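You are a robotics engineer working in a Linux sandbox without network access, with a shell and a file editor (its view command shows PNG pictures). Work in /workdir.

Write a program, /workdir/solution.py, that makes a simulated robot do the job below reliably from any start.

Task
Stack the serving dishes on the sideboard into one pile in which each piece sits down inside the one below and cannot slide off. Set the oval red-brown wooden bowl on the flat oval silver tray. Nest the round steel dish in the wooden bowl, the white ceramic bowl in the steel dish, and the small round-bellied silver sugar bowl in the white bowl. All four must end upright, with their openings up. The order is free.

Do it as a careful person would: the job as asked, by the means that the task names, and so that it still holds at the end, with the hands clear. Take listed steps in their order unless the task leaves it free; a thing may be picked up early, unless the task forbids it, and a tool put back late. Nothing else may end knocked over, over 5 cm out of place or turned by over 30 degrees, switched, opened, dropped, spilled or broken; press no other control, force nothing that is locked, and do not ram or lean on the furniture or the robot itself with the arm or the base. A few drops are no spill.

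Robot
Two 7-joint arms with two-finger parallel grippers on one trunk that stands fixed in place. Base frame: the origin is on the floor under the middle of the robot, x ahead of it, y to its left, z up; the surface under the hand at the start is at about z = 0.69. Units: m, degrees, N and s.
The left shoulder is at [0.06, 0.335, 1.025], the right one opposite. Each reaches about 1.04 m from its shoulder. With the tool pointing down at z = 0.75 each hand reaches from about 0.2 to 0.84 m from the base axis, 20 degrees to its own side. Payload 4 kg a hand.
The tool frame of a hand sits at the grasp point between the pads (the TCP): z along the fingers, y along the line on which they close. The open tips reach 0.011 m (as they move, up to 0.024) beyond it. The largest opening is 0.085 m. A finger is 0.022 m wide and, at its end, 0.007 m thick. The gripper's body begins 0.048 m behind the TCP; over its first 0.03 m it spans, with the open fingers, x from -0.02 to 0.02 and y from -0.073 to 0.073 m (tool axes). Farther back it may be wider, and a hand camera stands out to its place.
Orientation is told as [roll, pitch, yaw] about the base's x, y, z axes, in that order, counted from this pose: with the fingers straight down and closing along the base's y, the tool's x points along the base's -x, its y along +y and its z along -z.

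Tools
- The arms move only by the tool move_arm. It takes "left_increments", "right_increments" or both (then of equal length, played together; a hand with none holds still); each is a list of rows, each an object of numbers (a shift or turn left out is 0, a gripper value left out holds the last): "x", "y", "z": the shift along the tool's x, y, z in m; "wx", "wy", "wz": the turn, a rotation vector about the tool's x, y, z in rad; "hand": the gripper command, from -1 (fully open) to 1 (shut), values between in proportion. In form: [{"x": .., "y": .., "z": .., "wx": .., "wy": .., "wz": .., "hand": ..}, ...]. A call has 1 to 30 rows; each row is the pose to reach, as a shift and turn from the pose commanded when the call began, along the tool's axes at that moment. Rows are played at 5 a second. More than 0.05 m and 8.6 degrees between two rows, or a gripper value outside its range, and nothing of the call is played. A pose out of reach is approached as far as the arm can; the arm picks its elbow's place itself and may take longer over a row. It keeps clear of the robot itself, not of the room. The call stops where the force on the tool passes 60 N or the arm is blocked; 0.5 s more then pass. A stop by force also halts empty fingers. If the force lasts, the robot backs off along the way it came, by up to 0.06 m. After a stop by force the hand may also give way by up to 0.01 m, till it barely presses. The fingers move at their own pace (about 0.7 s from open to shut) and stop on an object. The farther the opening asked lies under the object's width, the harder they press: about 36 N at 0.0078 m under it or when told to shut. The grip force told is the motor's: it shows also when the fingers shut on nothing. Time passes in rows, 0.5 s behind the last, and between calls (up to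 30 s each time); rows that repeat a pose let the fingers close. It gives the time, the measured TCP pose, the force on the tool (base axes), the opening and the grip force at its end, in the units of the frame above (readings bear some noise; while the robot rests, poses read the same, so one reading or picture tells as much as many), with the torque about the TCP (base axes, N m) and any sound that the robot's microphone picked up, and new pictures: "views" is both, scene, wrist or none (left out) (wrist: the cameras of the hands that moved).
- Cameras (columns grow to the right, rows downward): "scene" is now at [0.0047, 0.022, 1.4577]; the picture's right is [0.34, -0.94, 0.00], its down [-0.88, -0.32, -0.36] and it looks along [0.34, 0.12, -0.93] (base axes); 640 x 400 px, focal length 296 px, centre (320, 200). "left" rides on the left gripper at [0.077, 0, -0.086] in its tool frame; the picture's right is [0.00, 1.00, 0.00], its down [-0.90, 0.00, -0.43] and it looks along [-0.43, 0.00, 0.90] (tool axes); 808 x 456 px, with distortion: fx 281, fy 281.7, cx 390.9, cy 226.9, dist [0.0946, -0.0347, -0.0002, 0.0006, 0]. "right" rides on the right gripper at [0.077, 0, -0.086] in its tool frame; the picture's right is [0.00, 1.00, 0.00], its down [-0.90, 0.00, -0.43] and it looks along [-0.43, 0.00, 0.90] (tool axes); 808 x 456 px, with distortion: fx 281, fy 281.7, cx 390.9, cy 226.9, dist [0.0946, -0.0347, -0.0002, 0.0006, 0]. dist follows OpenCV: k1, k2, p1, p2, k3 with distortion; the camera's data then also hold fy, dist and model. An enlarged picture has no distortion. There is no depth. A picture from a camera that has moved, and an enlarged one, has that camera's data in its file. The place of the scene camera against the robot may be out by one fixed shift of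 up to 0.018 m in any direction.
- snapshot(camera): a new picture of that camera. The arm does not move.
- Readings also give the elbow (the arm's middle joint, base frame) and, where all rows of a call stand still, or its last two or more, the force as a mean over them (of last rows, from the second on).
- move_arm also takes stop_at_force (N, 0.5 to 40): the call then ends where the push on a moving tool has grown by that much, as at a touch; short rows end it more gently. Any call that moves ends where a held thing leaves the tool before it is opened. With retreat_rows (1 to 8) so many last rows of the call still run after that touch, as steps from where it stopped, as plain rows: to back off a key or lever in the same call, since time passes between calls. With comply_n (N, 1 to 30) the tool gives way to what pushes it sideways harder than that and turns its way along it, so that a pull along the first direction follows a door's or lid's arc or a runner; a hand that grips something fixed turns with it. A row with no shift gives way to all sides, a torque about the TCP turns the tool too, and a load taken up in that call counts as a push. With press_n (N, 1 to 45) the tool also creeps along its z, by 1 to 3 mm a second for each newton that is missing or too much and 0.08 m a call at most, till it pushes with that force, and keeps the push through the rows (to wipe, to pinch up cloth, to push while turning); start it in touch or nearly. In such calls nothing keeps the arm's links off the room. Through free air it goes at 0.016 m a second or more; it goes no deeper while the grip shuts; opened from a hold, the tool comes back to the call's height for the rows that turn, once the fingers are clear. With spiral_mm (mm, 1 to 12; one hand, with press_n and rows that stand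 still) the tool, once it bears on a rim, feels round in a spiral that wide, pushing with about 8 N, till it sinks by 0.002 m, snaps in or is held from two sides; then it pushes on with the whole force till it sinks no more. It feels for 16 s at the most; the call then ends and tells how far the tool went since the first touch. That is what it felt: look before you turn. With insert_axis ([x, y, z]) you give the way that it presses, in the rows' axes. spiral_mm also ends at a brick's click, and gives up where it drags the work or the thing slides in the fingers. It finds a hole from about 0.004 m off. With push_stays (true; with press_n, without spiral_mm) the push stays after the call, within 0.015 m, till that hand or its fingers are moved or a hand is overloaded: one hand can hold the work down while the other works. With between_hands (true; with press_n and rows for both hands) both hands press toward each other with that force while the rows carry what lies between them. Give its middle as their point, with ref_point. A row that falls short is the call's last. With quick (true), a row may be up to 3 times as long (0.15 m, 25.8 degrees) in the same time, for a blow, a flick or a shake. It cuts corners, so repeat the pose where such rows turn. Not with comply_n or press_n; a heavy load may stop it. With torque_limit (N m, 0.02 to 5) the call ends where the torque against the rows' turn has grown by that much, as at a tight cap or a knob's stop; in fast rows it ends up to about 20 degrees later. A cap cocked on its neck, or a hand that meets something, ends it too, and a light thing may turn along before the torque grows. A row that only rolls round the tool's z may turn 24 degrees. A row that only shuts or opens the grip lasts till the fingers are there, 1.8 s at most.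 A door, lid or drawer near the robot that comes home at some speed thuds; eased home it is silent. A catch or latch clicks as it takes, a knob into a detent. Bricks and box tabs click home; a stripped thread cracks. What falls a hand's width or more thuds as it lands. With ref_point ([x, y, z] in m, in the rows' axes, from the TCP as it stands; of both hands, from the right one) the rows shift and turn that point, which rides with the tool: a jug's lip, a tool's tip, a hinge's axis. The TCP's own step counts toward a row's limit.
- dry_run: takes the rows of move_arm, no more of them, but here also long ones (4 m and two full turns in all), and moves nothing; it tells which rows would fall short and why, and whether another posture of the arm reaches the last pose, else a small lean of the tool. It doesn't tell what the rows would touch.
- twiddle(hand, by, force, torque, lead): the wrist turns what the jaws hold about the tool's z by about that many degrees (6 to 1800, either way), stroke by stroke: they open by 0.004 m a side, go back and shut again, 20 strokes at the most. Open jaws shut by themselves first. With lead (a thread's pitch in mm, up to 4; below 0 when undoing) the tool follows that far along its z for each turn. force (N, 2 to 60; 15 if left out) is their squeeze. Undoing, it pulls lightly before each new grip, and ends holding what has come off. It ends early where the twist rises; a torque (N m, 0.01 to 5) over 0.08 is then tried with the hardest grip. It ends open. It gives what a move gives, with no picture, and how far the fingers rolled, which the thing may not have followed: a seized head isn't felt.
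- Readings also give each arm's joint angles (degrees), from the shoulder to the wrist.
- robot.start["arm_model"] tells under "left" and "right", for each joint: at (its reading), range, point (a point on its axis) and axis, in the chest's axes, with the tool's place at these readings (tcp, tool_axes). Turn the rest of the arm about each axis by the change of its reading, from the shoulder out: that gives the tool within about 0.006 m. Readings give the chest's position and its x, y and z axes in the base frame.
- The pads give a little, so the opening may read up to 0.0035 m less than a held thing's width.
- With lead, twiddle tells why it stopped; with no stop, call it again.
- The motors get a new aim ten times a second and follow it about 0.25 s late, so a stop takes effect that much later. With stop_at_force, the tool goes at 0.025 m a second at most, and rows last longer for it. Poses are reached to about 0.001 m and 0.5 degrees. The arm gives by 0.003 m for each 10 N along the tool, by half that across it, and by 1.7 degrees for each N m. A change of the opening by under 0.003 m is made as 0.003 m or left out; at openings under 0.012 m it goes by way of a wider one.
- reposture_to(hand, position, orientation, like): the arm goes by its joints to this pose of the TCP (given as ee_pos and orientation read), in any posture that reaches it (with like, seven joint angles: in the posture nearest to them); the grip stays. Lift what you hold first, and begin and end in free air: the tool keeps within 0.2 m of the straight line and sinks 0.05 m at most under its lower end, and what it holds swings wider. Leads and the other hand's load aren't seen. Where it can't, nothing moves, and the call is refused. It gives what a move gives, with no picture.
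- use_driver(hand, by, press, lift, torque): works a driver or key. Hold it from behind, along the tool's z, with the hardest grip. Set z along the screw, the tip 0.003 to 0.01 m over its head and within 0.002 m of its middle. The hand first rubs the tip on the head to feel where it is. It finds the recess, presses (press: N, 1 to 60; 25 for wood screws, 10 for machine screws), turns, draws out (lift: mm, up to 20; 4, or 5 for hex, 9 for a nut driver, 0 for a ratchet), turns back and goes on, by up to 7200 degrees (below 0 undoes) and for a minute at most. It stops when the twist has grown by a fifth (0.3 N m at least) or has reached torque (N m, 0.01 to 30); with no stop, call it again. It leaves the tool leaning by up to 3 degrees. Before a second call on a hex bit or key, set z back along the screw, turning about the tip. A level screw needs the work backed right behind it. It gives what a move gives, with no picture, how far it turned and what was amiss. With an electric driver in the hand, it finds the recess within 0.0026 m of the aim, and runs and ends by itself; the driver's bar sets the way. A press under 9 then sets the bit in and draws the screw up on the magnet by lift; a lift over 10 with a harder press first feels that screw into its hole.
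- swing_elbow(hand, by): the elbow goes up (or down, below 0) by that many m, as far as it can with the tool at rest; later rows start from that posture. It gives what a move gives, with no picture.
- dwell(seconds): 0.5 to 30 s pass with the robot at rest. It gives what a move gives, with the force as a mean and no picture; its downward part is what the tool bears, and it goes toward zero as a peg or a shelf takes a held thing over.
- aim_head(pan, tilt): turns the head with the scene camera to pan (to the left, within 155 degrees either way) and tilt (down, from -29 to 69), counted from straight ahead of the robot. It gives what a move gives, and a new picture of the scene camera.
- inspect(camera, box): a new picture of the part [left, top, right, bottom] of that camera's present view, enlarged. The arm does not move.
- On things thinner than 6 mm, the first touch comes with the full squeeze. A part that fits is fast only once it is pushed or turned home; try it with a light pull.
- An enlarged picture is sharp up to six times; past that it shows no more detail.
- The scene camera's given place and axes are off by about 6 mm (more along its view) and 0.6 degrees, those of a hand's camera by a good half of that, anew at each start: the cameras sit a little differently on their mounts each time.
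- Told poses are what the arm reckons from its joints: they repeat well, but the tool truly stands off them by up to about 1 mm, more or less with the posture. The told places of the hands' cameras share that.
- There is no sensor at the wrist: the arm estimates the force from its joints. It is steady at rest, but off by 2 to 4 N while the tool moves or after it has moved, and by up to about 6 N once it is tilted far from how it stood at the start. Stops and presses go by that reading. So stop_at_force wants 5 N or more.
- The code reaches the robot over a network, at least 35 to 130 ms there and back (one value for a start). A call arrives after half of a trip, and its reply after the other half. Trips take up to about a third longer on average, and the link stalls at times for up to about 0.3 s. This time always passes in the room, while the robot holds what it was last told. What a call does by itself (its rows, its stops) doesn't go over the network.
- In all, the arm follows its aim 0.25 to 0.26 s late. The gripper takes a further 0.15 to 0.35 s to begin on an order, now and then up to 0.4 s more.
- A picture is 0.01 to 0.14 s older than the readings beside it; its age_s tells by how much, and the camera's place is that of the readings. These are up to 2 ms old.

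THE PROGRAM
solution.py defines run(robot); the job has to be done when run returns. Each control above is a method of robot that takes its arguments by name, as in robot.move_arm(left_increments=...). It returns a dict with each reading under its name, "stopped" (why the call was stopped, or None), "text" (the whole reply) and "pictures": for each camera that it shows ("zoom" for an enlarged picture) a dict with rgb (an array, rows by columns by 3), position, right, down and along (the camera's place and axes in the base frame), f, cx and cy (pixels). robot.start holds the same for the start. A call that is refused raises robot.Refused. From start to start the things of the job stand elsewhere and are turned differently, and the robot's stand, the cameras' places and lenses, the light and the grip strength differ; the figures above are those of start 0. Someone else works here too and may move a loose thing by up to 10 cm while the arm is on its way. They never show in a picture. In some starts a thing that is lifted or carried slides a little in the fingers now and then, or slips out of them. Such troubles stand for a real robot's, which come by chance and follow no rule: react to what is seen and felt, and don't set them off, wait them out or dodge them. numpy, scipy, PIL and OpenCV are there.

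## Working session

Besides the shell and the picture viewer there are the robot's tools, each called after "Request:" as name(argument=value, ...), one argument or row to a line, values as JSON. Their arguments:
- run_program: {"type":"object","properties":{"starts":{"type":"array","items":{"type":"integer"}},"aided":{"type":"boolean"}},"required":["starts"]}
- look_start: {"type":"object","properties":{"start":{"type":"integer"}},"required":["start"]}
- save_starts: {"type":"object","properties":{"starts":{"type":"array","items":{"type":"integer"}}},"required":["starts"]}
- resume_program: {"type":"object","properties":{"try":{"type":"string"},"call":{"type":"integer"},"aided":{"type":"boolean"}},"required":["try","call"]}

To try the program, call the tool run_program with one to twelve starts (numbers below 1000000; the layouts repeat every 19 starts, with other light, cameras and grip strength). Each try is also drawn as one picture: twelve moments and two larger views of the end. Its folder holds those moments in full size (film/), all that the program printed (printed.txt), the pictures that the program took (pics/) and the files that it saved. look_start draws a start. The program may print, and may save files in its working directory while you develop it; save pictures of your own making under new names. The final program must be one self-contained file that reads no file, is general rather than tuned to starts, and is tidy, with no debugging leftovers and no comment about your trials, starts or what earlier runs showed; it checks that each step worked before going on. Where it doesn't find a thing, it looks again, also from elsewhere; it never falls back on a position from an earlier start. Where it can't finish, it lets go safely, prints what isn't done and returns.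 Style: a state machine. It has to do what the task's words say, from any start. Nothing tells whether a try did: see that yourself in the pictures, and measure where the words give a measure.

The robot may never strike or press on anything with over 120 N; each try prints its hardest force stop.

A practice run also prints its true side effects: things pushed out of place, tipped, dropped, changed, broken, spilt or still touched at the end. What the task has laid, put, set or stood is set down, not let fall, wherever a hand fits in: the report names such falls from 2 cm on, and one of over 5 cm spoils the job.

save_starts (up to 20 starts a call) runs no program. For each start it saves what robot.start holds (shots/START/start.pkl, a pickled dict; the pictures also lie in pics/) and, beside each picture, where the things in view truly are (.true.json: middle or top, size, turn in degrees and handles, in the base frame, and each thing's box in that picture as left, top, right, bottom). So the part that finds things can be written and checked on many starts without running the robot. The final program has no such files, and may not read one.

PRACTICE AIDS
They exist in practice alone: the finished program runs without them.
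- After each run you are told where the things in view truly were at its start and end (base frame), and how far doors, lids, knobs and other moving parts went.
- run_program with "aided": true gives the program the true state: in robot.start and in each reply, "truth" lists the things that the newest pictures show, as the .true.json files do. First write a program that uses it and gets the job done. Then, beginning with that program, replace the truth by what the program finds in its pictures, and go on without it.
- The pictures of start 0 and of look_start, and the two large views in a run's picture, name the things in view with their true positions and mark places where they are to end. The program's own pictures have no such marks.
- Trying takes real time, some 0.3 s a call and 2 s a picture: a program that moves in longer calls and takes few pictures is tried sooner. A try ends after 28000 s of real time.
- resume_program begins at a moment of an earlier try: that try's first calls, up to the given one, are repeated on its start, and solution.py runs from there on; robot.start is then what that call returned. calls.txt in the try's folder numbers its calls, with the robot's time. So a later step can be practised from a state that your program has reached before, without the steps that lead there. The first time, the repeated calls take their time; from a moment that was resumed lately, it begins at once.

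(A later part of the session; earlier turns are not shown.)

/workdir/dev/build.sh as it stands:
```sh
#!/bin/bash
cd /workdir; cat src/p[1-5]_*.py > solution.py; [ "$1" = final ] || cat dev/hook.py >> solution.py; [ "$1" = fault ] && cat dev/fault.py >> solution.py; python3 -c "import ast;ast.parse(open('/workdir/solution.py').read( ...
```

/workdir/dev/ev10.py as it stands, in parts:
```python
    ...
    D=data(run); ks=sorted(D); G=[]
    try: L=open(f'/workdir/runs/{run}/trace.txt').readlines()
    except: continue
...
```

Request:
run_program(
  starts=[56,57,58,59,60,61,62,63],
  aided=true,
)

```text
start 56: the program ran to its end; ended at 399 s after 189 calls; force stops 0; side effects: none; picture: runs/028_start56/film.png
truly, at the start (base frame, m): wooden bowl middle [0.394, -0.099, 0.719], turned -98.0 degrees; silver tray middle [0.348, 0.284, 0.695], turned -94.0 degrees; steel parts dish middle [0.37, -0.37, 0.711], turned -90.0 degrees; wooden bowl top [0.394, -0.099, 0.698], turned -98.0 degrees; water bowl middle [0.407, -0.555, 0.719], turned 162.0 degrees; parts dish top [0.37, -0.37, 0.704], turned -90.0 degrees; silver sugar bowl middle [0.327, 0.579, 0.729], turned 29.0 degrees; water bowl top [0.407, -0.555, 0.695], turned 162.0 degrees; top left small parts cabinet drawer middle [0.559, -0.625, 0.938], slid to 0.0 (shut 0.0, open 0.125); second left small parts cabinet drawer middle [0.559, -0.625, 0.865], slid to 0.0 (shut 0.0, open 0.125); top second small parts cabinet drawer middle [0.559, -0.722, 0.938], slid to 0.0 (shut 0.0, open 0.125); third left small parts cabinet drawer middle [0.559, -0.625, 0.792], slid to 0.0 (shut 0.0, open 0.125); second second small parts cabinet drawer middle [0.559, -0.722, 0.865], slid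 to 0.0 (shut 0.0, open 0.125); third second small parts cabinet drawer middle [0.559, -0.722, 0.792], slid to 0.0 (shut 0.0, open 0.125); top third small parts cabinet drawer middle [0.559, -0.819, 0.938], slid to 0.0 (shut 0.0, open 0.125); bottom left small parts cabinet drawer middle [0.559, -0.625, 0.719], slid to 0.0 (shut 0.0, open 0.125)
truly, at the end (base frame, m): wooden bowl middle [0.351, 0.283, 0.722], turned -94.0 degrees; silver tray middle [0.348, 0.284, 0.695], turned -94.0 degrees; steel parts dish middle [0.35, 0.283, 0.736], turned -143.0 degrees; wooden bowl top [0.351, 0.283, 0.701], turned -94.0 degrees; water bowl middle [0.352, 0.283, 0.763], turned -132.0 degrees; parts dish top [0.35, 0.283, 0.729], turned -143.0 degrees; silver sugar bowl middle [0.355, 0.284, 0.777], turned 38.0 degrees; water bowl top [0.352, 0.284, 0.738], turned -132.0 degrees; loudspeaker middle [0.549, 0.414, 0.825], turned -93.0 degrees; speaker volume knob middle [0.455, 0.449, 0.736], turned to 0.0 degrees (shut 0.0, open 270.0); sealed napkin carton middle [0.538, 0.135, 0.764], turned -87.0 degrees; pepper shaker middle [0.552, -0.281, 0.734], turned -90.0 degrees; top left small parts cabinet drawer middle [0.559, -0.625, 0.938], slid to 0.0 (shut 0.0, open 0.125); salt shaker middle [0.564, -0.231, 0.734], turned -90.0 degrees
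truly, parts that move: top left small parts cabinet drawer slides from 0 (shut) to 125 (open) mm: 0 at the start, 0 to 0 on the way, 0 at the end; second left small parts cabinet drawer slides from 0 (shut) to 125 (open) mm: 0 at the start, 0 to 0 on the way, 0 at the end; top second small parts cabinet drawer slides from 0 (shut) to 125 (open) mm: 0 at the start, 0 to 0 on the way, 0 at the end; third left small parts cabinet drawer slides from 0 (shut) to 125 (open) mm: 0 at the start, 0 to 0 on the way, 0 at the end; second second small parts cabinet drawer slides from 0 (shut) to 125 (open) mm: 0 at the start, 0 to 0 on the way, 0 at the end; third second small parts cabinet drawer slides from 0 (shut) to 125 (open) mm: 0 at the start, 0 to 0 on the way, 0 at the end; top third small parts cabinet drawer slides from 0 (shut) to 125 (open) mm: 0 at the start, 0 to 0 on the way, 0 at the end; bottom left small parts cabinet drawer slides from 0 (shut) to 125 (open) mm: 0 at the start, 0 to 0 on the way, -0 at the end
The white bowl needs a new grip.
The pile is complete.

start 57: the program ran to its end; ended at 362 s after 174 calls; force stops 0; side effects: none; picture: runs/028_start57/film.png
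truly, at the start (base frame, m): wooden bowl middle [0.444, 0.001, 0.719], turned -98.0 degrees; silver tray middle [0.431, 0.326, 0.695], turned -92.0 degrees; steel parts dish middle [0.375, -0.277, 0.711], turned -81.0 degrees; wooden bowl top [0.444, 0.001, 0.698], turned -98.0 degrees; water bowl middle [0.622, -0.306, 0.719], turned 88.0 degrees; parts dish top [0.375, -0.277, 0.704], turned -81.0 degrees; silver sugar bowl middle [0.415, 0.549, 0.729], turned -150.0 degrees; water bowl top [0.622, -0.306, 0.695], turned 88.0 degrees; sealed napkin carton middle [0.587, 0.235, 0.764], turned -87.0 degrees; napkin stand middle [0.588, 0.24, 0.767], turned -87.0 degrees; candle lantern middle [0.65, 0.003, 0.792], turned -86.0 degrees; pillar candle middle [0.65, 0.003, 0.751], turned -90.0 degrees; pepper shaker middle [0.602, -0.18, 0.734], turned -90.0 degrees; moth sticker middle [0.365, 0.145, 0.691], its own corners [[0.36, 0.191, 0.69], [0.32, 0.133, 0.69], [0.369, 0.099, 0.69], [0.409, 0.156, 0.69]], 100% lying open; salt shaker middle [0.614, -0.131, 0.734], turned -90.0 degrees; top left small parts cabinet drawer middle [0.609, -0.524, 0.938], slid to 0.0 (shut 0.0, open 0.125)
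truly, at the end (base frame, m): wooden bowl middle [0.428, 0.325, 0.722], turned -93.0 degrees; silver tray middle [0.431, 0.326, 0.695], turned -92.0 degrees; steel parts dish middle [0.429, 0.323, 0.738], turned -83.0 degrees; wooden bowl top [0.428, 0.325, 0.701], turned -93.0 degrees; water bowl middle [0.428, 0.322, 0.764], turned 79.0 degrees; parts dish top [0.429, 0.323, 0.731], turned -83.0 degrees; silver sugar bowl middle [0.424, 0.326, 0.778], turned -150.0 degrees; water bowl top [0.428, 0.322, 0.739], turned 79.0 degrees; top left small parts cabinet drawer middle [0.609, -0.524, 0.938], slid to 0.0 (shut 0.0, open 0.125); moth sticker middle [0.365, 0.145, 0.691], its own corners [[0.36, 0.191, 0.69], [0.32, 0.133, 0.69], [0.369, 0.099, 0.69], [0.409, 0.156, 0.69]], 100% lying open; sealed napkin carton middle [0.587, 0.235, 0.764], turned -87.0 degrees; second left small parts cabinet drawer middle [0.609, -0.524, 0.865], slid to 0.0 (shut 0.0, open 0.125); loudspeaker middle [0.599, 0.514, 0.825], turned -93.0 degrees
truly, parts that move: top left small parts cabinet drawer slides from 0 (shut) to 125 (open) mm: 0 at the start, 0 to 0 on the way, 0 at the end; second left small parts cabinet drawer slides from 0 (shut) to 125 (open) mm: 0 at the start, 0 to 0 on the way, 0 at the end; top second small parts cabinet drawer slides from 0 (shut) to 125 (open) mm: 0 at the start, 0 to 0 on the way, 0 at the end; third left small parts cabinet drawer slides from 0 (shut) to 125 (open) mm: 0 at the start, 0 to 0 on the way, 0 at the end; speaker volume knob turns from 0 (shut) to 270 (open) degrees: 0 at the start, 0 to 0 on the way, 0 at the end; second second small parts cabinet drawer slides from 0 (shut) to 125 (open) mm: 0 at the start, 0 to 0 on the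 way, 0 at the end; top third small parts cabinet drawer slides from 0 (shut) to 125 (open) mm: 0 at the start, 0 to 0 on the way, 0 at the end; second third small parts cabinet drawer slides from 0 (shut) to 125 (open) mm: 0 at the start, 0 to 0 on the way, 0 at the end
The steel dish isn't between the fingers.
The pile is complete.

start 58: the program ran to its end; ended at 426 s after 202 calls; force stops 0; side effects: none; picture: runs/028_start58/film.png
truly, at the start (base frame, m): wooden bowl middle [0.394, -0.149, 0.719], turned -98.0 degrees; silver tray middle [0.381, 0.176, 0.695], turned -92.0 degrees; steel parts dish middle [0.384, -0.452, 0.711], turned 4.0 degrees; wooden bowl top [0.394, -0.149, 0.698], turned -98.0 degrees; water bowl middle [0.591, -0.52, 0.719], turned -52.0 degrees; parts dish top [0.384, -0.452, 0.704], turned 4.0 degrees; silver sugar bowl middle [0.313, 0.469, 0.729], turned 76.0 degrees; water bowl top [0.591, -0.52, 0.695], turned -52.0 degrees; top left small parts cabinet drawer middle [0.559, -0.674, 0.938], slid to 0.0 (shut 0.0, open 0.125); second left small parts cabinet drawer middle [0.559, -0.674, 0.865], slid to 0.0 (shut 0.0, open 0.125); top second small parts cabinet drawer middle [0.559, -0.771, 0.938], slid to 0.0 (shut 0.0, open 0.125); third left small parts cabinet drawer middle [0.559, -0.674, 0.792], slid to 0.0 (shut 0.0, open 0.125); second second small parts cabinet drawer middle [0.559, -0.771, 0.865], slid to 0.0 (shut 0.0, open 0.125); third second small parts cabinet drawer middle [0.559, -0.771, 0.792], slid to 0.0 (shut 0.0, open 0.125); bottom left small parts cabinet drawer middle [0.559, -0.674, 0.719], slid to 0.0 (shut 0.0, open 0.125); top third small parts cabinet drawer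 middle [0.559, -0.868, 0.938], slid to 0.0 (shut 0.0, open 0.125)
truly, at the end (base frame, m): wooden bowl middle [0.383, 0.18, 0.722], turned -87.0 degrees; silver tray middle [0.381, 0.176, 0.695], turned -92.0 degrees; steel parts dish middle [0.383, 0.177, 0.738], turned 3.0 degrees; water bowl middle [0.383, 0.177, 0.761], turned 30.0 degrees; parts dish top [0.383, 0.177, 0.731], turned 3.0 degrees; silver sugar bowl middle [0.381, 0.18, 0.775], turned 81.0 degrees; water bowl top [0.383, 0.177, 0.736], turned 30.0 degrees; loudspeaker middle [0.549, 0.364, 0.825], turned -93.0 degrees; speaker volume knob middle [0.455, 0.399, 0.736], turned to 0.0 degrees (shut 0.0, open 270.0); pepper shaker middle [0.552, -0.33, 0.734], turned -90.0 degrees; salt shaker middle [0.564, -0.281, 0.734], turned -90.0 degrees
truly, parts that move: top left small parts cabinet drawer slides from 0 (shut) to 125 (open) mm: 0 at the start, 0 to 0 on the way, 0 at the end; second left small parts cabinet drawer slides from 0 (shut) to 125 (open) mm: 0 at the start, 0 to 0 on the way, 0 at the end; top second small parts cabinet drawer slides from 0 (shut) to 125 (open) mm: 0 at the start, 0 to 0 on the way, 0 at the end; third left small parts cabinet drawer slides from 0 (shut) to 125 (open) mm: 0 at the start, 0 to 0 on the way, 0 at the end; second second small parts cabinet drawer slides from 0 (shut) to 125 (open) mm: 0 at the start, 0 to 0 on the way, 0 at the end; third second small parts cabinet drawer slides from 0 (shut) to 125 (open) mm: 0 at the start, 0 to 0 on the way, 0 at the end; bottom left small parts cabinet drawer slides from 0 (shut) to 125 (open) mm: 0 at the start, 0 to 0 on the way, 0 at the end; top third small parts cabinet drawer slides from 0 (shut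) to 125 (open) mm: 0 at the start, 0 to 0 on the way, 0 at the end
The white bowl slipped out.
The white bowl isn't between the fingers.
The pile is complete.

start 59: the program ran to its end; ended at 366 s after 164 calls; force stops 0; side effects: none; picture: runs/028_start59/film.png
truly, at the start (base frame, m): wooden bowl middle [0.334, -0.183, 0.719], turned -88.0 degrees; silver tray middle [0.364, 0.237, 0.695], turned -85.0 degrees; steel parts dish middle [0.358, -0.51, 0.711], turned -58.0 degrees; wooden bowl top [0.334, -0.183, 0.698], turned -88.0 degrees; water bowl middle [0.606, -0.483, 0.719], turned -140.0 degrees; parts dish top [0.358, -0.51, 0.704], turned -58.0 degrees; silver sugar bowl middle [0.365, 0.482, 0.729], turned 11.0 degrees; water bowl top [0.606, -0.483, 0.695], turned -140.0 degrees; candle lantern middle [0.6, -0.147, 0.792], turned -86.0 degrees; pillar candle middle [0.6, -0.147, 0.751], turned -90.0 degrees; sealed napkin carton middle [0.537, 0.085, 0.764], turned -87.0 degrees; top left small parts cabinet drawer middle [0.559, -0.674, 0.938], slid to 0.0 (shut 0.0, open 0.125); napkin stand middle [0.538, 0.09, 0.767], turned -87.0 degrees; salt shaker middle [0.564, -0.281, 0.734], turned -90.0 degrees; second left small parts cabinet drawer middle [0.559, -0.674, 0.865], slid to 0.0 (shut 0.0, open 0.125); pepper shaker middle [0.552, -0.33, 0.734], turned -90.0 degrees
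truly, at the end (base frame, m): wooden bowl middle [0.366, 0.237, 0.722], turned -85.0 degrees; silver tray middle [0.364, 0.237, 0.695], turned -85.0 degrees; steel parts dish middle [0.367, 0.236, 0.737], turned -40.0 degrees; wooden bowl top [0.366, 0.237, 0.701], turned -85.0 degrees; water bowl middle [0.366, 0.237, 0.761], turned -62.0 degrees; parts dish top [0.367, 0.236, 0.73], turned -40.0 degrees; silver sugar bowl middle [0.37, 0.24, 0.775], turned 11.0 degrees; water bowl top [0.366, 0.237, 0.736], turned -62.0 degrees; loudspeaker middle [0.549, 0.364, 0.825], turned -93.0 degrees; speaker volume knob middle [0.455, 0.399, 0.736], turned to 0.0 degrees (shut 0.0, open 270.0); pepper shaker middle [0.552, -0.33, 0.734], turned -90.0 degrees; salt shaker middle [0.564, -0.281, 0.734], turned -90.0 degrees
truly, parts that move: top left small parts cabinet drawer slides from 0 (shut) to 125 (open) mm: 0 at the start, 0 to 0 on the way, 0 at the end; second left small parts cabinet drawer slides from 0 (shut) to 125 (open) mm: 0 at the start, 0 to 0 on the way, 0 at the end; top second small parts cabinet drawer slides from 0 (shut) to 125 (open) mm: 0 at the start, 0 to 0 on the way, 0 at the end; speaker volume knob turns from 0 (shut) to 270 (open) degrees: 0 at the start, 0 to 0 on the way, 0 at the end; third left small parts cabinet drawer slides from 0 (shut) to 125 (open) mm: 0 at the start, 0 to 0 on the way, 0 at the end; second second small parts cabinet drawer slides from 0 (shut) to 125 (open) mm: 0 at the start, 0 to 0 on the way, 0 at the end; top third small parts cabinet drawer slides from 0 (shut) to 125 (open) mm: 0 at the start, 0 to 0 on the way, 0 at the end; third second small parts cabinet drawer slides from 0 (shut) to 125 (open) mm: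 0 at the start, 0 to 0 on the way, 0 at the end
The pile is complete.

start 60: the program ran to its end; ended at 410 s after 197 calls; force stops 0; side effects: none; picture: runs/028_start60/film.png
truly, at the start (base frame, m): wooden bowl middle [0.394, -0.199, 0.719], turned -98.0 degrees; silver tray middle [0.381, 0.126, 0.695], turned -92.0 degrees; steel parts dish middle [0.342, -0.552, 0.711], turned -145.0 degrees; wooden bowl top [0.394, -0.199, 0.698], turned -98.0 degrees; water bowl middle [0.561, -0.587, 0.719], turned 105.0 degrees; parts dish top [0.342, -0.552, 0.704], turned -145.0 degrees; silver sugar bowl middle [0.36, 0.429, 0.729], turned 35.0 degrees; water bowl top [0.561, -0.587, 0.695], turned 105.0 degrees; top left small parts cabinet drawer middle [0.559, -0.724, 0.938], slid to 0.0 (shut 0.0, open 0.125); second left small parts cabinet drawer middle [0.559, -0.724, 0.865], slid to 0.0 (shut 0.0, open 0.125); third left small parts cabinet drawer middle [0.559, -0.724, 0.792], slid to 0.0 (shut 0.0, open 0.125); top second small parts cabinet drawer middle [0.559, -0.821, 0.938], slid to 0.0 (shut 0.0, open 0.125); pepper shaker middle [0.552, -0.38, 0.734], turned -90.0 degrees; sealed napkin carton middle [0.537, 0.035, 0.764], turned -87.0 degrees; second second small parts cabinet drawer middle [0.559, -0.821, 0.865], slid to 0.0 (shut 0.0, open 0.125); moth sticker middle [0.315, -0.055, 0.691], its own corners [[0.31, -0.009, 0.69], [0.27, -0.067, 0.69], [0.319, -0.101, 0.69], [0.359, -0.044, 0.69]], 100% lying open
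truly, at the end (base frame, m): wooden bowl middle [0.376, 0.126, 0.722], turned -94.0 degrees; silver tray middle [0.381, 0.126, 0.695], turned -92.0 degrees; steel parts dish middle [0.376, 0.125, 0.738], turned -159.0 degrees; water bowl middle [0.376, 0.126, 0.762], turned 100.0 degrees; parts dish top [0.376, 0.125, 0.731], turned -159.0 degrees; silver sugar bowl middle [0.38, 0.129, 0.776], turned 28.0 degrees; water bowl top [0.376, 0.125, 0.737], turned 100.0 degrees; loudspeaker middle [0.549, 0.314, 0.825], turned -93.0 degrees; speaker volume knob middle [0.455, 0.349, 0.736], turned to 0.0 degrees (shut 0.0, open 270.0); pepper shaker middle [0.552, -0.38, 0.734], turned -90.0 degrees; salt shaker middle [0.564, -0.331, 0.734], turned -90.0 degrees
truly, parts that move: top left small parts cabinet drawer slides from 0 (shut) to 125 (open) mm: 0 at the start, 0 to 0 on the way, 0 at the end; second left small parts cabinet drawer slides from 0 (shut) to 125 (open) mm: 0 at the start, 0 to 0 on the way, 0 at the end; third left small parts cabinet drawer slides from 0 (shut) to 125 (open) mm: 0 at the start, 0 to 0 on the way, 0 at the end; top second small parts cabinet drawer slides from 0 (shut) to 125 (open) mm: 0 at the start, 0 to 0 on the way, 0 at the end; second second small parts cabinet drawer slides from 0 (shut) to 125 (open) mm: 0 at the start, 0 to 0 on the way, 0 at the end; speaker volume knob turns from 0 (shut) to 270 (open) degrees: 0 at the start, 0 to 0 on the way, 0 at the end; top sideboard drawer slides from 0 (shut) to 300 (open) mm: 0 at the start, 0 to 0 on the way, 0 at the end; window end sideboard door turns from 0 (shut) to 100 (open) degrees: 0 at the start, 0 to 0 on the way, 0 at the end
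The white bowl isn't where it was.
The white bowl needs a new grip.
The pile is complete.

start 61: the program ran to its end; ended at 392 s after 166 calls; force stops 0; side effects: none; picture: runs/028_start61/film.png
truly, at the start (base frame, m): wooden bowl middle [0.394, -0.149, 0.719], turned -98.0 degrees; silver tray middle [0.381, 0.176, 0.695], turned -92.0 degrees; steel parts dish middle [0.375, -0.395, 0.711], turned 179.0 degrees; wooden bowl top [0.394, -0.149, 0.698], turned -98.0 degrees; water bowl middle [0.597, -0.481, 0.719], turned -22.0 degrees; parts dish top [0.375, -0.395, 0.704], turned 179.0 degrees; silver sugar bowl middle [0.325, 0.393, 0.729], turned 176.0 degrees; water bowl top [0.597, -0.481, 0.695], turned -22.0 degrees; top left small parts cabinet drawer middle [0.559, -0.675, 0.938], slid to 0.0 (shut 0.0, open 0.125); second left small parts cabinet drawer middle [0.559, -0.675, 0.865], slid to 0.0 (shut 0.0, open 0.125); third left small parts cabinet drawer middle [0.559, -0.675, 0.792], slid to 0.0 (shut 0.0, open 0.125); top second small parts cabinet drawer middle [0.559, -0.772, 0.938], slid to 0.0 (shut 0.0, open 0.125); second second small parts cabinet drawer middle [0.559, -0.772, 0.865], slid to 0.0 (shut 0.0, open 0.125); sealed napkin carton middle [0.538, 0.085, 0.764], turned -87.0 degrees; moth sticker middle [0.315, -0.005, 0.691], its own corners [[0.31, 0.041, 0.69], [0.27, -0.017, 0.69], [0.319, -0.051, 0.69], [0.359, 0.006, 0.69]], 100% lying open; bottom left small parts cabinet drawer middle [0.559, -0.675, 0.719], slid to 0.0 (shut 0.0, open 0.125)
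truly, at the end (base frame, m): wooden bowl middle [0.383, 0.181, 0.722], turned -88.0 degrees; silver tray middle [0.381, 0.176, 0.695], turned -92.0 degrees; steel parts dish middle [0.383, 0.183, 0.739], turned -179.0 degrees; wooden bowl top [0.383, 0.181, 0.701], turned -88.0 degrees; water bowl middle [0.383, 0.183, 0.762], turned -3.0 degrees; parts dish top [0.382, 0.183, 0.732], turned -179.0 degrees; silver sugar bowl middle [0.377, 0.179, 0.777], turned 178.0 degrees; water bowl top [0.383, 0.183, 0.738], turned -3.0 degrees; loudspeaker middle [0.549, 0.364, 0.825], turned -93.0 degrees; speaker volume knob middle [0.455, 0.399, 0.736], turned to 0.0 degrees (shut 0.0, open 270.0); pepper shaker middle [0.552, -0.331, 0.734], turned -90.0 degrees; salt shaker middle [0.564, -0.281, 0.734], turned -90.0 degrees
truly, parts that move: top left small parts cabinet drawer slides from 0 (shut) to 125 (open) mm: 0 at the start, 0 to 0 on the way, 0 at the end; second left small parts cabinet drawer slides from 0 (shut) to 125 (open) mm: 0 at the start, 0 to 0 on the way, 0 at the end; third left small parts cabinet drawer slides from 0 (shut) to 125 (open) mm: 0 at the start, 0 to 0 on the way, 0 at the end; top second small parts cabinet drawer slides from 0 (shut) to 125 (open) mm: 0 at the start, 0 to 0 on the way, 0 at the end; second second small parts cabinet drawer slides from 0 (shut) to 125 (open) mm: 0 at the start, 0 to 0 on the way, 0 at the end; bottom left small parts cabinet drawer slides from 0 (shut) to 125 (open) mm: 0 at the start, 0 to 0 on the way, 0 at the end; speaker volume knob turns from 0 (shut) to 270 (open) degrees: 0 at the start, 0 to 0 on the way, 0 at the end; top third small parts cabinet drawer slides from 0 (shut) to 125 (open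) mm: 0 at the start, 0 to 0 on the way, 0 at the end
The white bowl isn't where it was.
The pile is complete.

start 62: the program ran to its end; ended at 332 s after 157 calls; force stops 0; side effects: none; picture: runs/028_start62/film.png
truly, at the start (base frame, m): wooden bowl middle [0.428, -0.177, 0.719], turned 90.0 degrees; silver tray middle [0.431, 0.126, 0.695], turned -92.0 degrees; steel parts dish middle [0.399, -0.48, 0.711], turned -126.0 degrees; wooden bowl top [0.428, -0.177, 0.698], turned 90.0 degrees; water bowl middle [0.61, -0.53, 0.719], turned -90.0 degrees; parts dish top [0.399, -0.48, 0.704], turned -126.0 degrees; silver sugar bowl middle [0.386, 0.375, 0.729], turned -95.0 degrees; water bowl top [0.61, -0.53, 0.695], turned -90.0 degrees; top left small parts cabinet drawer middle [0.609, -0.724, 0.938], slid to 0.0 (shut 0.0, open 0.125); moth sticker middle [0.365, -0.055, 0.691], its own corners [[0.36, -0.009, 0.69], [0.32, -0.067, 0.69], [0.369, -0.101, 0.69], [0.409, -0.044, 0.69]], 100% lying open; sealed napkin carton middle [0.587, 0.035, 0.764], turned -87.0 degrees; pepper shaker middle [0.602, -0.38, 0.734], turned -90.0 degrees; second left small parts cabinet drawer middle [0.609, -0.724, 0.865], slid to 0.0 (shut 0.0, open 0.125); salt shaker middle [0.614, -0.331, 0.734], turned -90.0 degrees; napkin stand middle [0.588, 0.04, 0.767], turned -87.0 degrees; third left small parts cabinet drawer middle [0.609, -0.724, 0.792], slid to 0.0 (shut 0.0, open 0.125)
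truly, at the end (base frame, m): wooden bowl middle [0.433, 0.125, 0.722], turned 85.0 degrees; silver tray middle [0.431, 0.126, 0.695], turned -92.0 degrees; steel parts dish middle [0.433, 0.122, 0.738], turned -132.0 degrees; wooden bowl top [0.433, 0.125, 0.701], turned 85.0 degrees; water bowl middle [0.433, 0.124, 0.764], turned -46.0 degrees; parts dish top [0.433, 0.122, 0.731], turned -132.0 degrees; silver sugar bowl middle [0.434, 0.121, 0.779], turned -93.0 degrees; water bowl top [0.432, 0.124, 0.74], turned -46.0 degrees; loudspeaker middle [0.599, 0.314, 0.825], turned -93.0 degrees; speaker volume knob middle [0.505, 0.349, 0.736], turned to 0.0 degrees (shut 0.0, open 270.0)
truly, parts that move: top left small parts cabinet drawer slides from 0 (shut) to 125 (open) mm: 0 at the start, 0 to 0 on the way, 0 at the end; second left small parts cabinet drawer slides from 0 (shut) to 125 (open) mm: 0 at the start, 0 to 0 on the way, 0 at the end; third left small parts cabinet drawer slides from 0 (shut) to 125 (open) mm: 0 at the start, 0 to 0 on the way, 0 at the end; speaker volume knob turns from 0 (shut) to 270 (open) degrees: 0 at the start, 0 to 0 on the way, 0 at the end; top second small parts cabinet drawer slides from 0 (shut) to 125 (open) mm: 0 at the start, 0 to 0 on the way, 0 at the end; second second small parts cabinet drawer slides from 0 (shut) to 125 (open) mm: 0 at the start, 0 to 0 on the way, 0 at the end; top sideboard drawer slides from 0 (shut) to 300 (open) mm: 0 at the start, 0 to 0 on the way, 0 at the end; window end sideboard door turns from 0 (shut) to 100 (open) degrees: 0 at the start, 0 to 0 on the way, 0 at the end
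The pile is complete.

start 63: the program ran to its end; ended at 375 s after 172 calls; force stops 0; side effects: none; picture: runs/028_start63/film.png
truly, at the start (base frame, m): wooden bowl middle [0.394, -0.099, 0.719], turned -98.0 degrees; silver tray middle [0.381, 0.226, 0.695], turned -92.0 degrees; steel parts dish middle [0.369, -0.598, 0.711], turned 71.0 degrees; wooden bowl top [0.394, -0.099, 0.698], turned -98.0 degrees; water bowl middle [0.589, -0.434, 0.719], turned -88.0 degrees; parts dish top [0.369, -0.598, 0.704], turned 71.0 degrees; silver sugar bowl middle [0.376, 0.455, 0.729], turned -108.0 degrees; water bowl top [0.589, -0.434, 0.695], turned -88.0 degrees; top left small parts cabinet drawer middle [0.559, -0.624, 0.938], slid to 0.0 (shut 0.0, open 0.125); second left small parts cabinet drawer middle [0.559, -0.624, 0.865], slid to 0.0 (shut 0.0, open 0.125); top second small parts cabinet drawer middle [0.559, -0.721, 0.938], slid to 0.0 (shut 0.0, open 0.125); third left small parts cabinet drawer middle [0.559, -0.624, 0.792], slid to 0.0 (shut 0.0, open 0.125); second second small parts cabinet drawer middle [0.559, -0.721, 0.865], slid to 0.0 (shut 0.0, open 0.125); third second small parts cabinet drawer middle [0.559, -0.721, 0.792], slid to 0.0 (shut 0.0, open 0.125); top third small parts cabinet drawer middle [0.559, -0.818, 0.938], slid to 0.0 (shut 0.0, open 0.125); bottom left small parts cabinet drawer middle [0.559, -0.624, 0.719], slid to 0.0 (shut 0.0, open 0.125)
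truly, at the end (base frame, m): wooden bowl middle [0.384, 0.227, 0.722], turned -91.0 degrees; silver tray middle [0.381, 0.226, 0.695], turned -92.0 degrees; steel parts dish middle [0.384, 0.226, 0.738], turned 79.0 degrees; wooden bowl top [0.384, 0.227, 0.701], turned -91.0 degrees; water bowl middle [0.384, 0.226, 0.763], turned -70.0 degrees; parts dish top [0.384, 0.227, 0.731], turned 79.0 degrees; silver sugar bowl middle [0.384, 0.217, 0.777], turned -101.0 degrees; water bowl top [0.384, 0.226, 0.739], turned -70.0 degrees; loudspeaker middle [0.549, 0.414, 0.825], turned -93.0 degrees; speaker volume knob middle [0.455, 0.449, 0.736], turned to 0.0 degrees (shut 0.0, open 270.0); sealed napkin carton middle [0.537, 0.135, 0.764], turned -87.0 degrees; pepper shaker middle [0.552, -0.28, 0.734], turned -90.0 degrees; top left small parts cabinet drawer middle [0.559, -0.624, 0.938], slid to 0.0 (shut 0.0, open 0.125); salt shaker middle [0.564, -0.231, 0.734], turned -90.0 degrees
truly, parts that move: top left small parts cabinet drawer slides from 0 (shut) to 125 (open) mm: 0 at the start, 0 to 0 on the way, 0 at the end; second left small parts cabinet drawer slides from 0 (shut) to 125 (open) mm: 0 at the start, 0 to 0 on the way, 0 at the end; top second small parts cabinet drawer slides from 0 (shut) to 125 (open) mm: 0 at the start, 0 to 0 on the way, 0 at the end; third left small parts cabinet drawer slides from 0 (shut) to 125 (open) mm: 0 at the start, 0 to 0 on the way, 0 at the end; second second small parts cabinet drawer slides from 0 (shut) to 125 (open) mm: 0 at the start, 0 to 0 on the way, 0 at the end; third second small parts cabinet drawer slides from 0 (shut) to 125 (open) mm: 0 at the start, 0 to 0 on the way, 0 at the end; top third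 small parts cabinet drawer slides from 0 (shut) to 125 (open) mm: 0 at the start, 0 to 0 on the way, 0 at the end; bottom left small parts cabinet drawer slides from 0 (shut) to 125 (open) mm: 0 at the start, 0 to 0 on the way, 0 at the end
The white bowl isn't where it was.
The pile is complete.
```

```bash
cd /workdir; cp -r src src_028; grep -H -E ">>>|MOVED|LEANT|SHORT|SOUND| T[0-9]" runs/028_*/trace.txt | sed 's#runs/028_start##; s#/trace.txt##' | grep -v "pile is complete" | cut -c1-270
```

```text
56:111 248s CARRY  HELD 1.54,1.59,1.65,1.63/1.3 e4,-4,-2 t2/1 lean-13 pitch3 deep12 | >>> The white bowl needs a new grip.
56:139 307s CARRY  HELD 1.61/0.8 e0,1,0 t1/0 lean-14 pitch0 deep24 | steel 0.90/0.9 0.60/1.9 0.62/1.6 0.61/1.0 0.93/0.9 T0.93/0.9 T0.85/1.2 e2,2,1 t0/2
56:142 314s CARRY  HELD 1.65,1.60,1.50,1.37/0.8 e-1,1,0 t1/1 lean-14 pitch-0 deep24 | steel 1.02/0.6 0.60/1.2 0.82/0.6 0.50/1.3 1.00/0.6 T1.15/0.6 T1.24/0.4 e2,2,1 t0/2
57: 64 148s REACH  1.32/0.9 e-1,0,0 | 0.51/0.8 e-22,54,0 | **MOVED@63 steel parts dish [0.375, -0.277, 0.711]->[0.402, -0.345, 0.711] yaw -81.0->-81.0 tilt 0 | >>> The steel dish isn't between the fingers.
58:105 240s CARRY  >>> The white bowl slipped out.
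58:125 283s REACH  1.72/0.9 e-1,0,0 | 1.11/0.8 e-11,34,10 t4/0 | **MOVED@124 water bowl [0.527, -0.463, 0.719]->[0.53, -0.515, 0.719] yaw -58.0->-58.0 tilt 0 | >>> The white bowl isn't between the fingers.
59: 72 185s CARRY  HELD 1.30,1.32,1.21,1.10/1.5 e0,2,0 t0/1 lean-21 pitch0 deep23 | wood c0.33 1.07/1.5 1.04/1.5 0.70/1.5 0.57/1.5 T1.27/1.4 T1.32/1.0 e3,0,0 y-0
60: 96 219s REACH  1.78/0.8 e-2,-9,0 | **MOVED@95 water bowl [0.561, -0.587, 0.719]->[0.565, -0.539, 0.719] yaw 105.0->107.0 tilt 0 | **MOVED@96 water bowl [0.565, -0.539, 0.719]->[0.565, -0.532, 0.719] yaw 107.0->107.0 tilt 0 | >>> The white bowl isn't where it was.
60:104 236s SURVEY **MOVED@97 water bowl [0.565, -0.532, 0.719]->[0.566, -0.525, 0.719] yaw 107.0->107.0 tilt 0 | sugar 1.95/1.0 e-1,1,-1 y-2 | white 1.79/0.8 e-1,0,0 | steel 1.50/2.0 e-1,0,-1 t0/1 | wood c1.02 c1.00 e1,-1,0 y2 | tray c1.41 c1.38 e0,0,1
60:119 262s CARRY  HELD 1.27,1.53,1.54,1.54/1.1 e0,-4,-1 t0/1 lean-13 pitch1 deep12 | >>> The white bowl needs a new grip.
61: 70 188s CARRY  HELD 1.42/1.5 e-1,-1,1 t2/1 lean-20 pitch1 deep22 | wood c0.27 0.00/0.0 0.49/0.2 0.42/0.1 0.47/0.3 T0.57/0.2 T0.47/0.1 e-1,-2,0 y-1
61: 75 193s CARRY  HELD 0.92,1.02,0.99,0.98/1.1 e-1,-4,-2 t3/0 lean-19 pitch2 deep18 | wood 0.97/1.0 0.99/1.0 0.73/0.8 0.59/1.2 T1.07/1.0 T0.91/0.8 e-1,-2,0 y-1
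61: 95 246s REACH  0.96/0.9 e37,-5,-18 t22/0 | **MOVED@94 water bowl [0.597, -0.481, 0.719]->[0.525, -0.464, 0.719] yaw -22.0->-18.0 tilt 0 | >>> The white bowl isn't where it was.
62: 77 178s CARRY  HELD 1.56,1.58,1.57,1.56/1.6 e-1,3,3 t4/3 lean-25 pitch1 deep12 | wood 1.10/0.9 1.09/0.9 0.58/0.8 0.48/1.0 T1.22/0.9 T1.02/0.6 e-1,-1,0 y1
63: 98 232s REACH  0.46/0.9 e46,-16,0 | **MOVED@97 water bowl [0.589, -0.434, 0.719]->[0.536, -0.408, 0.719] yaw -88.0->-88.0 tilt 0 | >>> The white bowl isn't where it was.
63:106 248s SURVEY **MOVED@99 water bowl [0.536, -0.408, 0.719]->[0.513, -0.396, 0.719] yaw -88.0->-88.0 tilt 0 | sugar 1.93/1.0 e3,1,-1 y-3 | white 0.02/0.7 1.51/1.3 0.56/1.3 0.44/1.4 0.83/1.6 e1,0,0 | steel 1.51/1.8 e1,0,0 t0/2 | wood c0.98 c0.93 e-1,-1,0 y-0 | tray c
```

```bash
cd /workdir && dev/build.sh fault
```

```text
1412 solution.py
```

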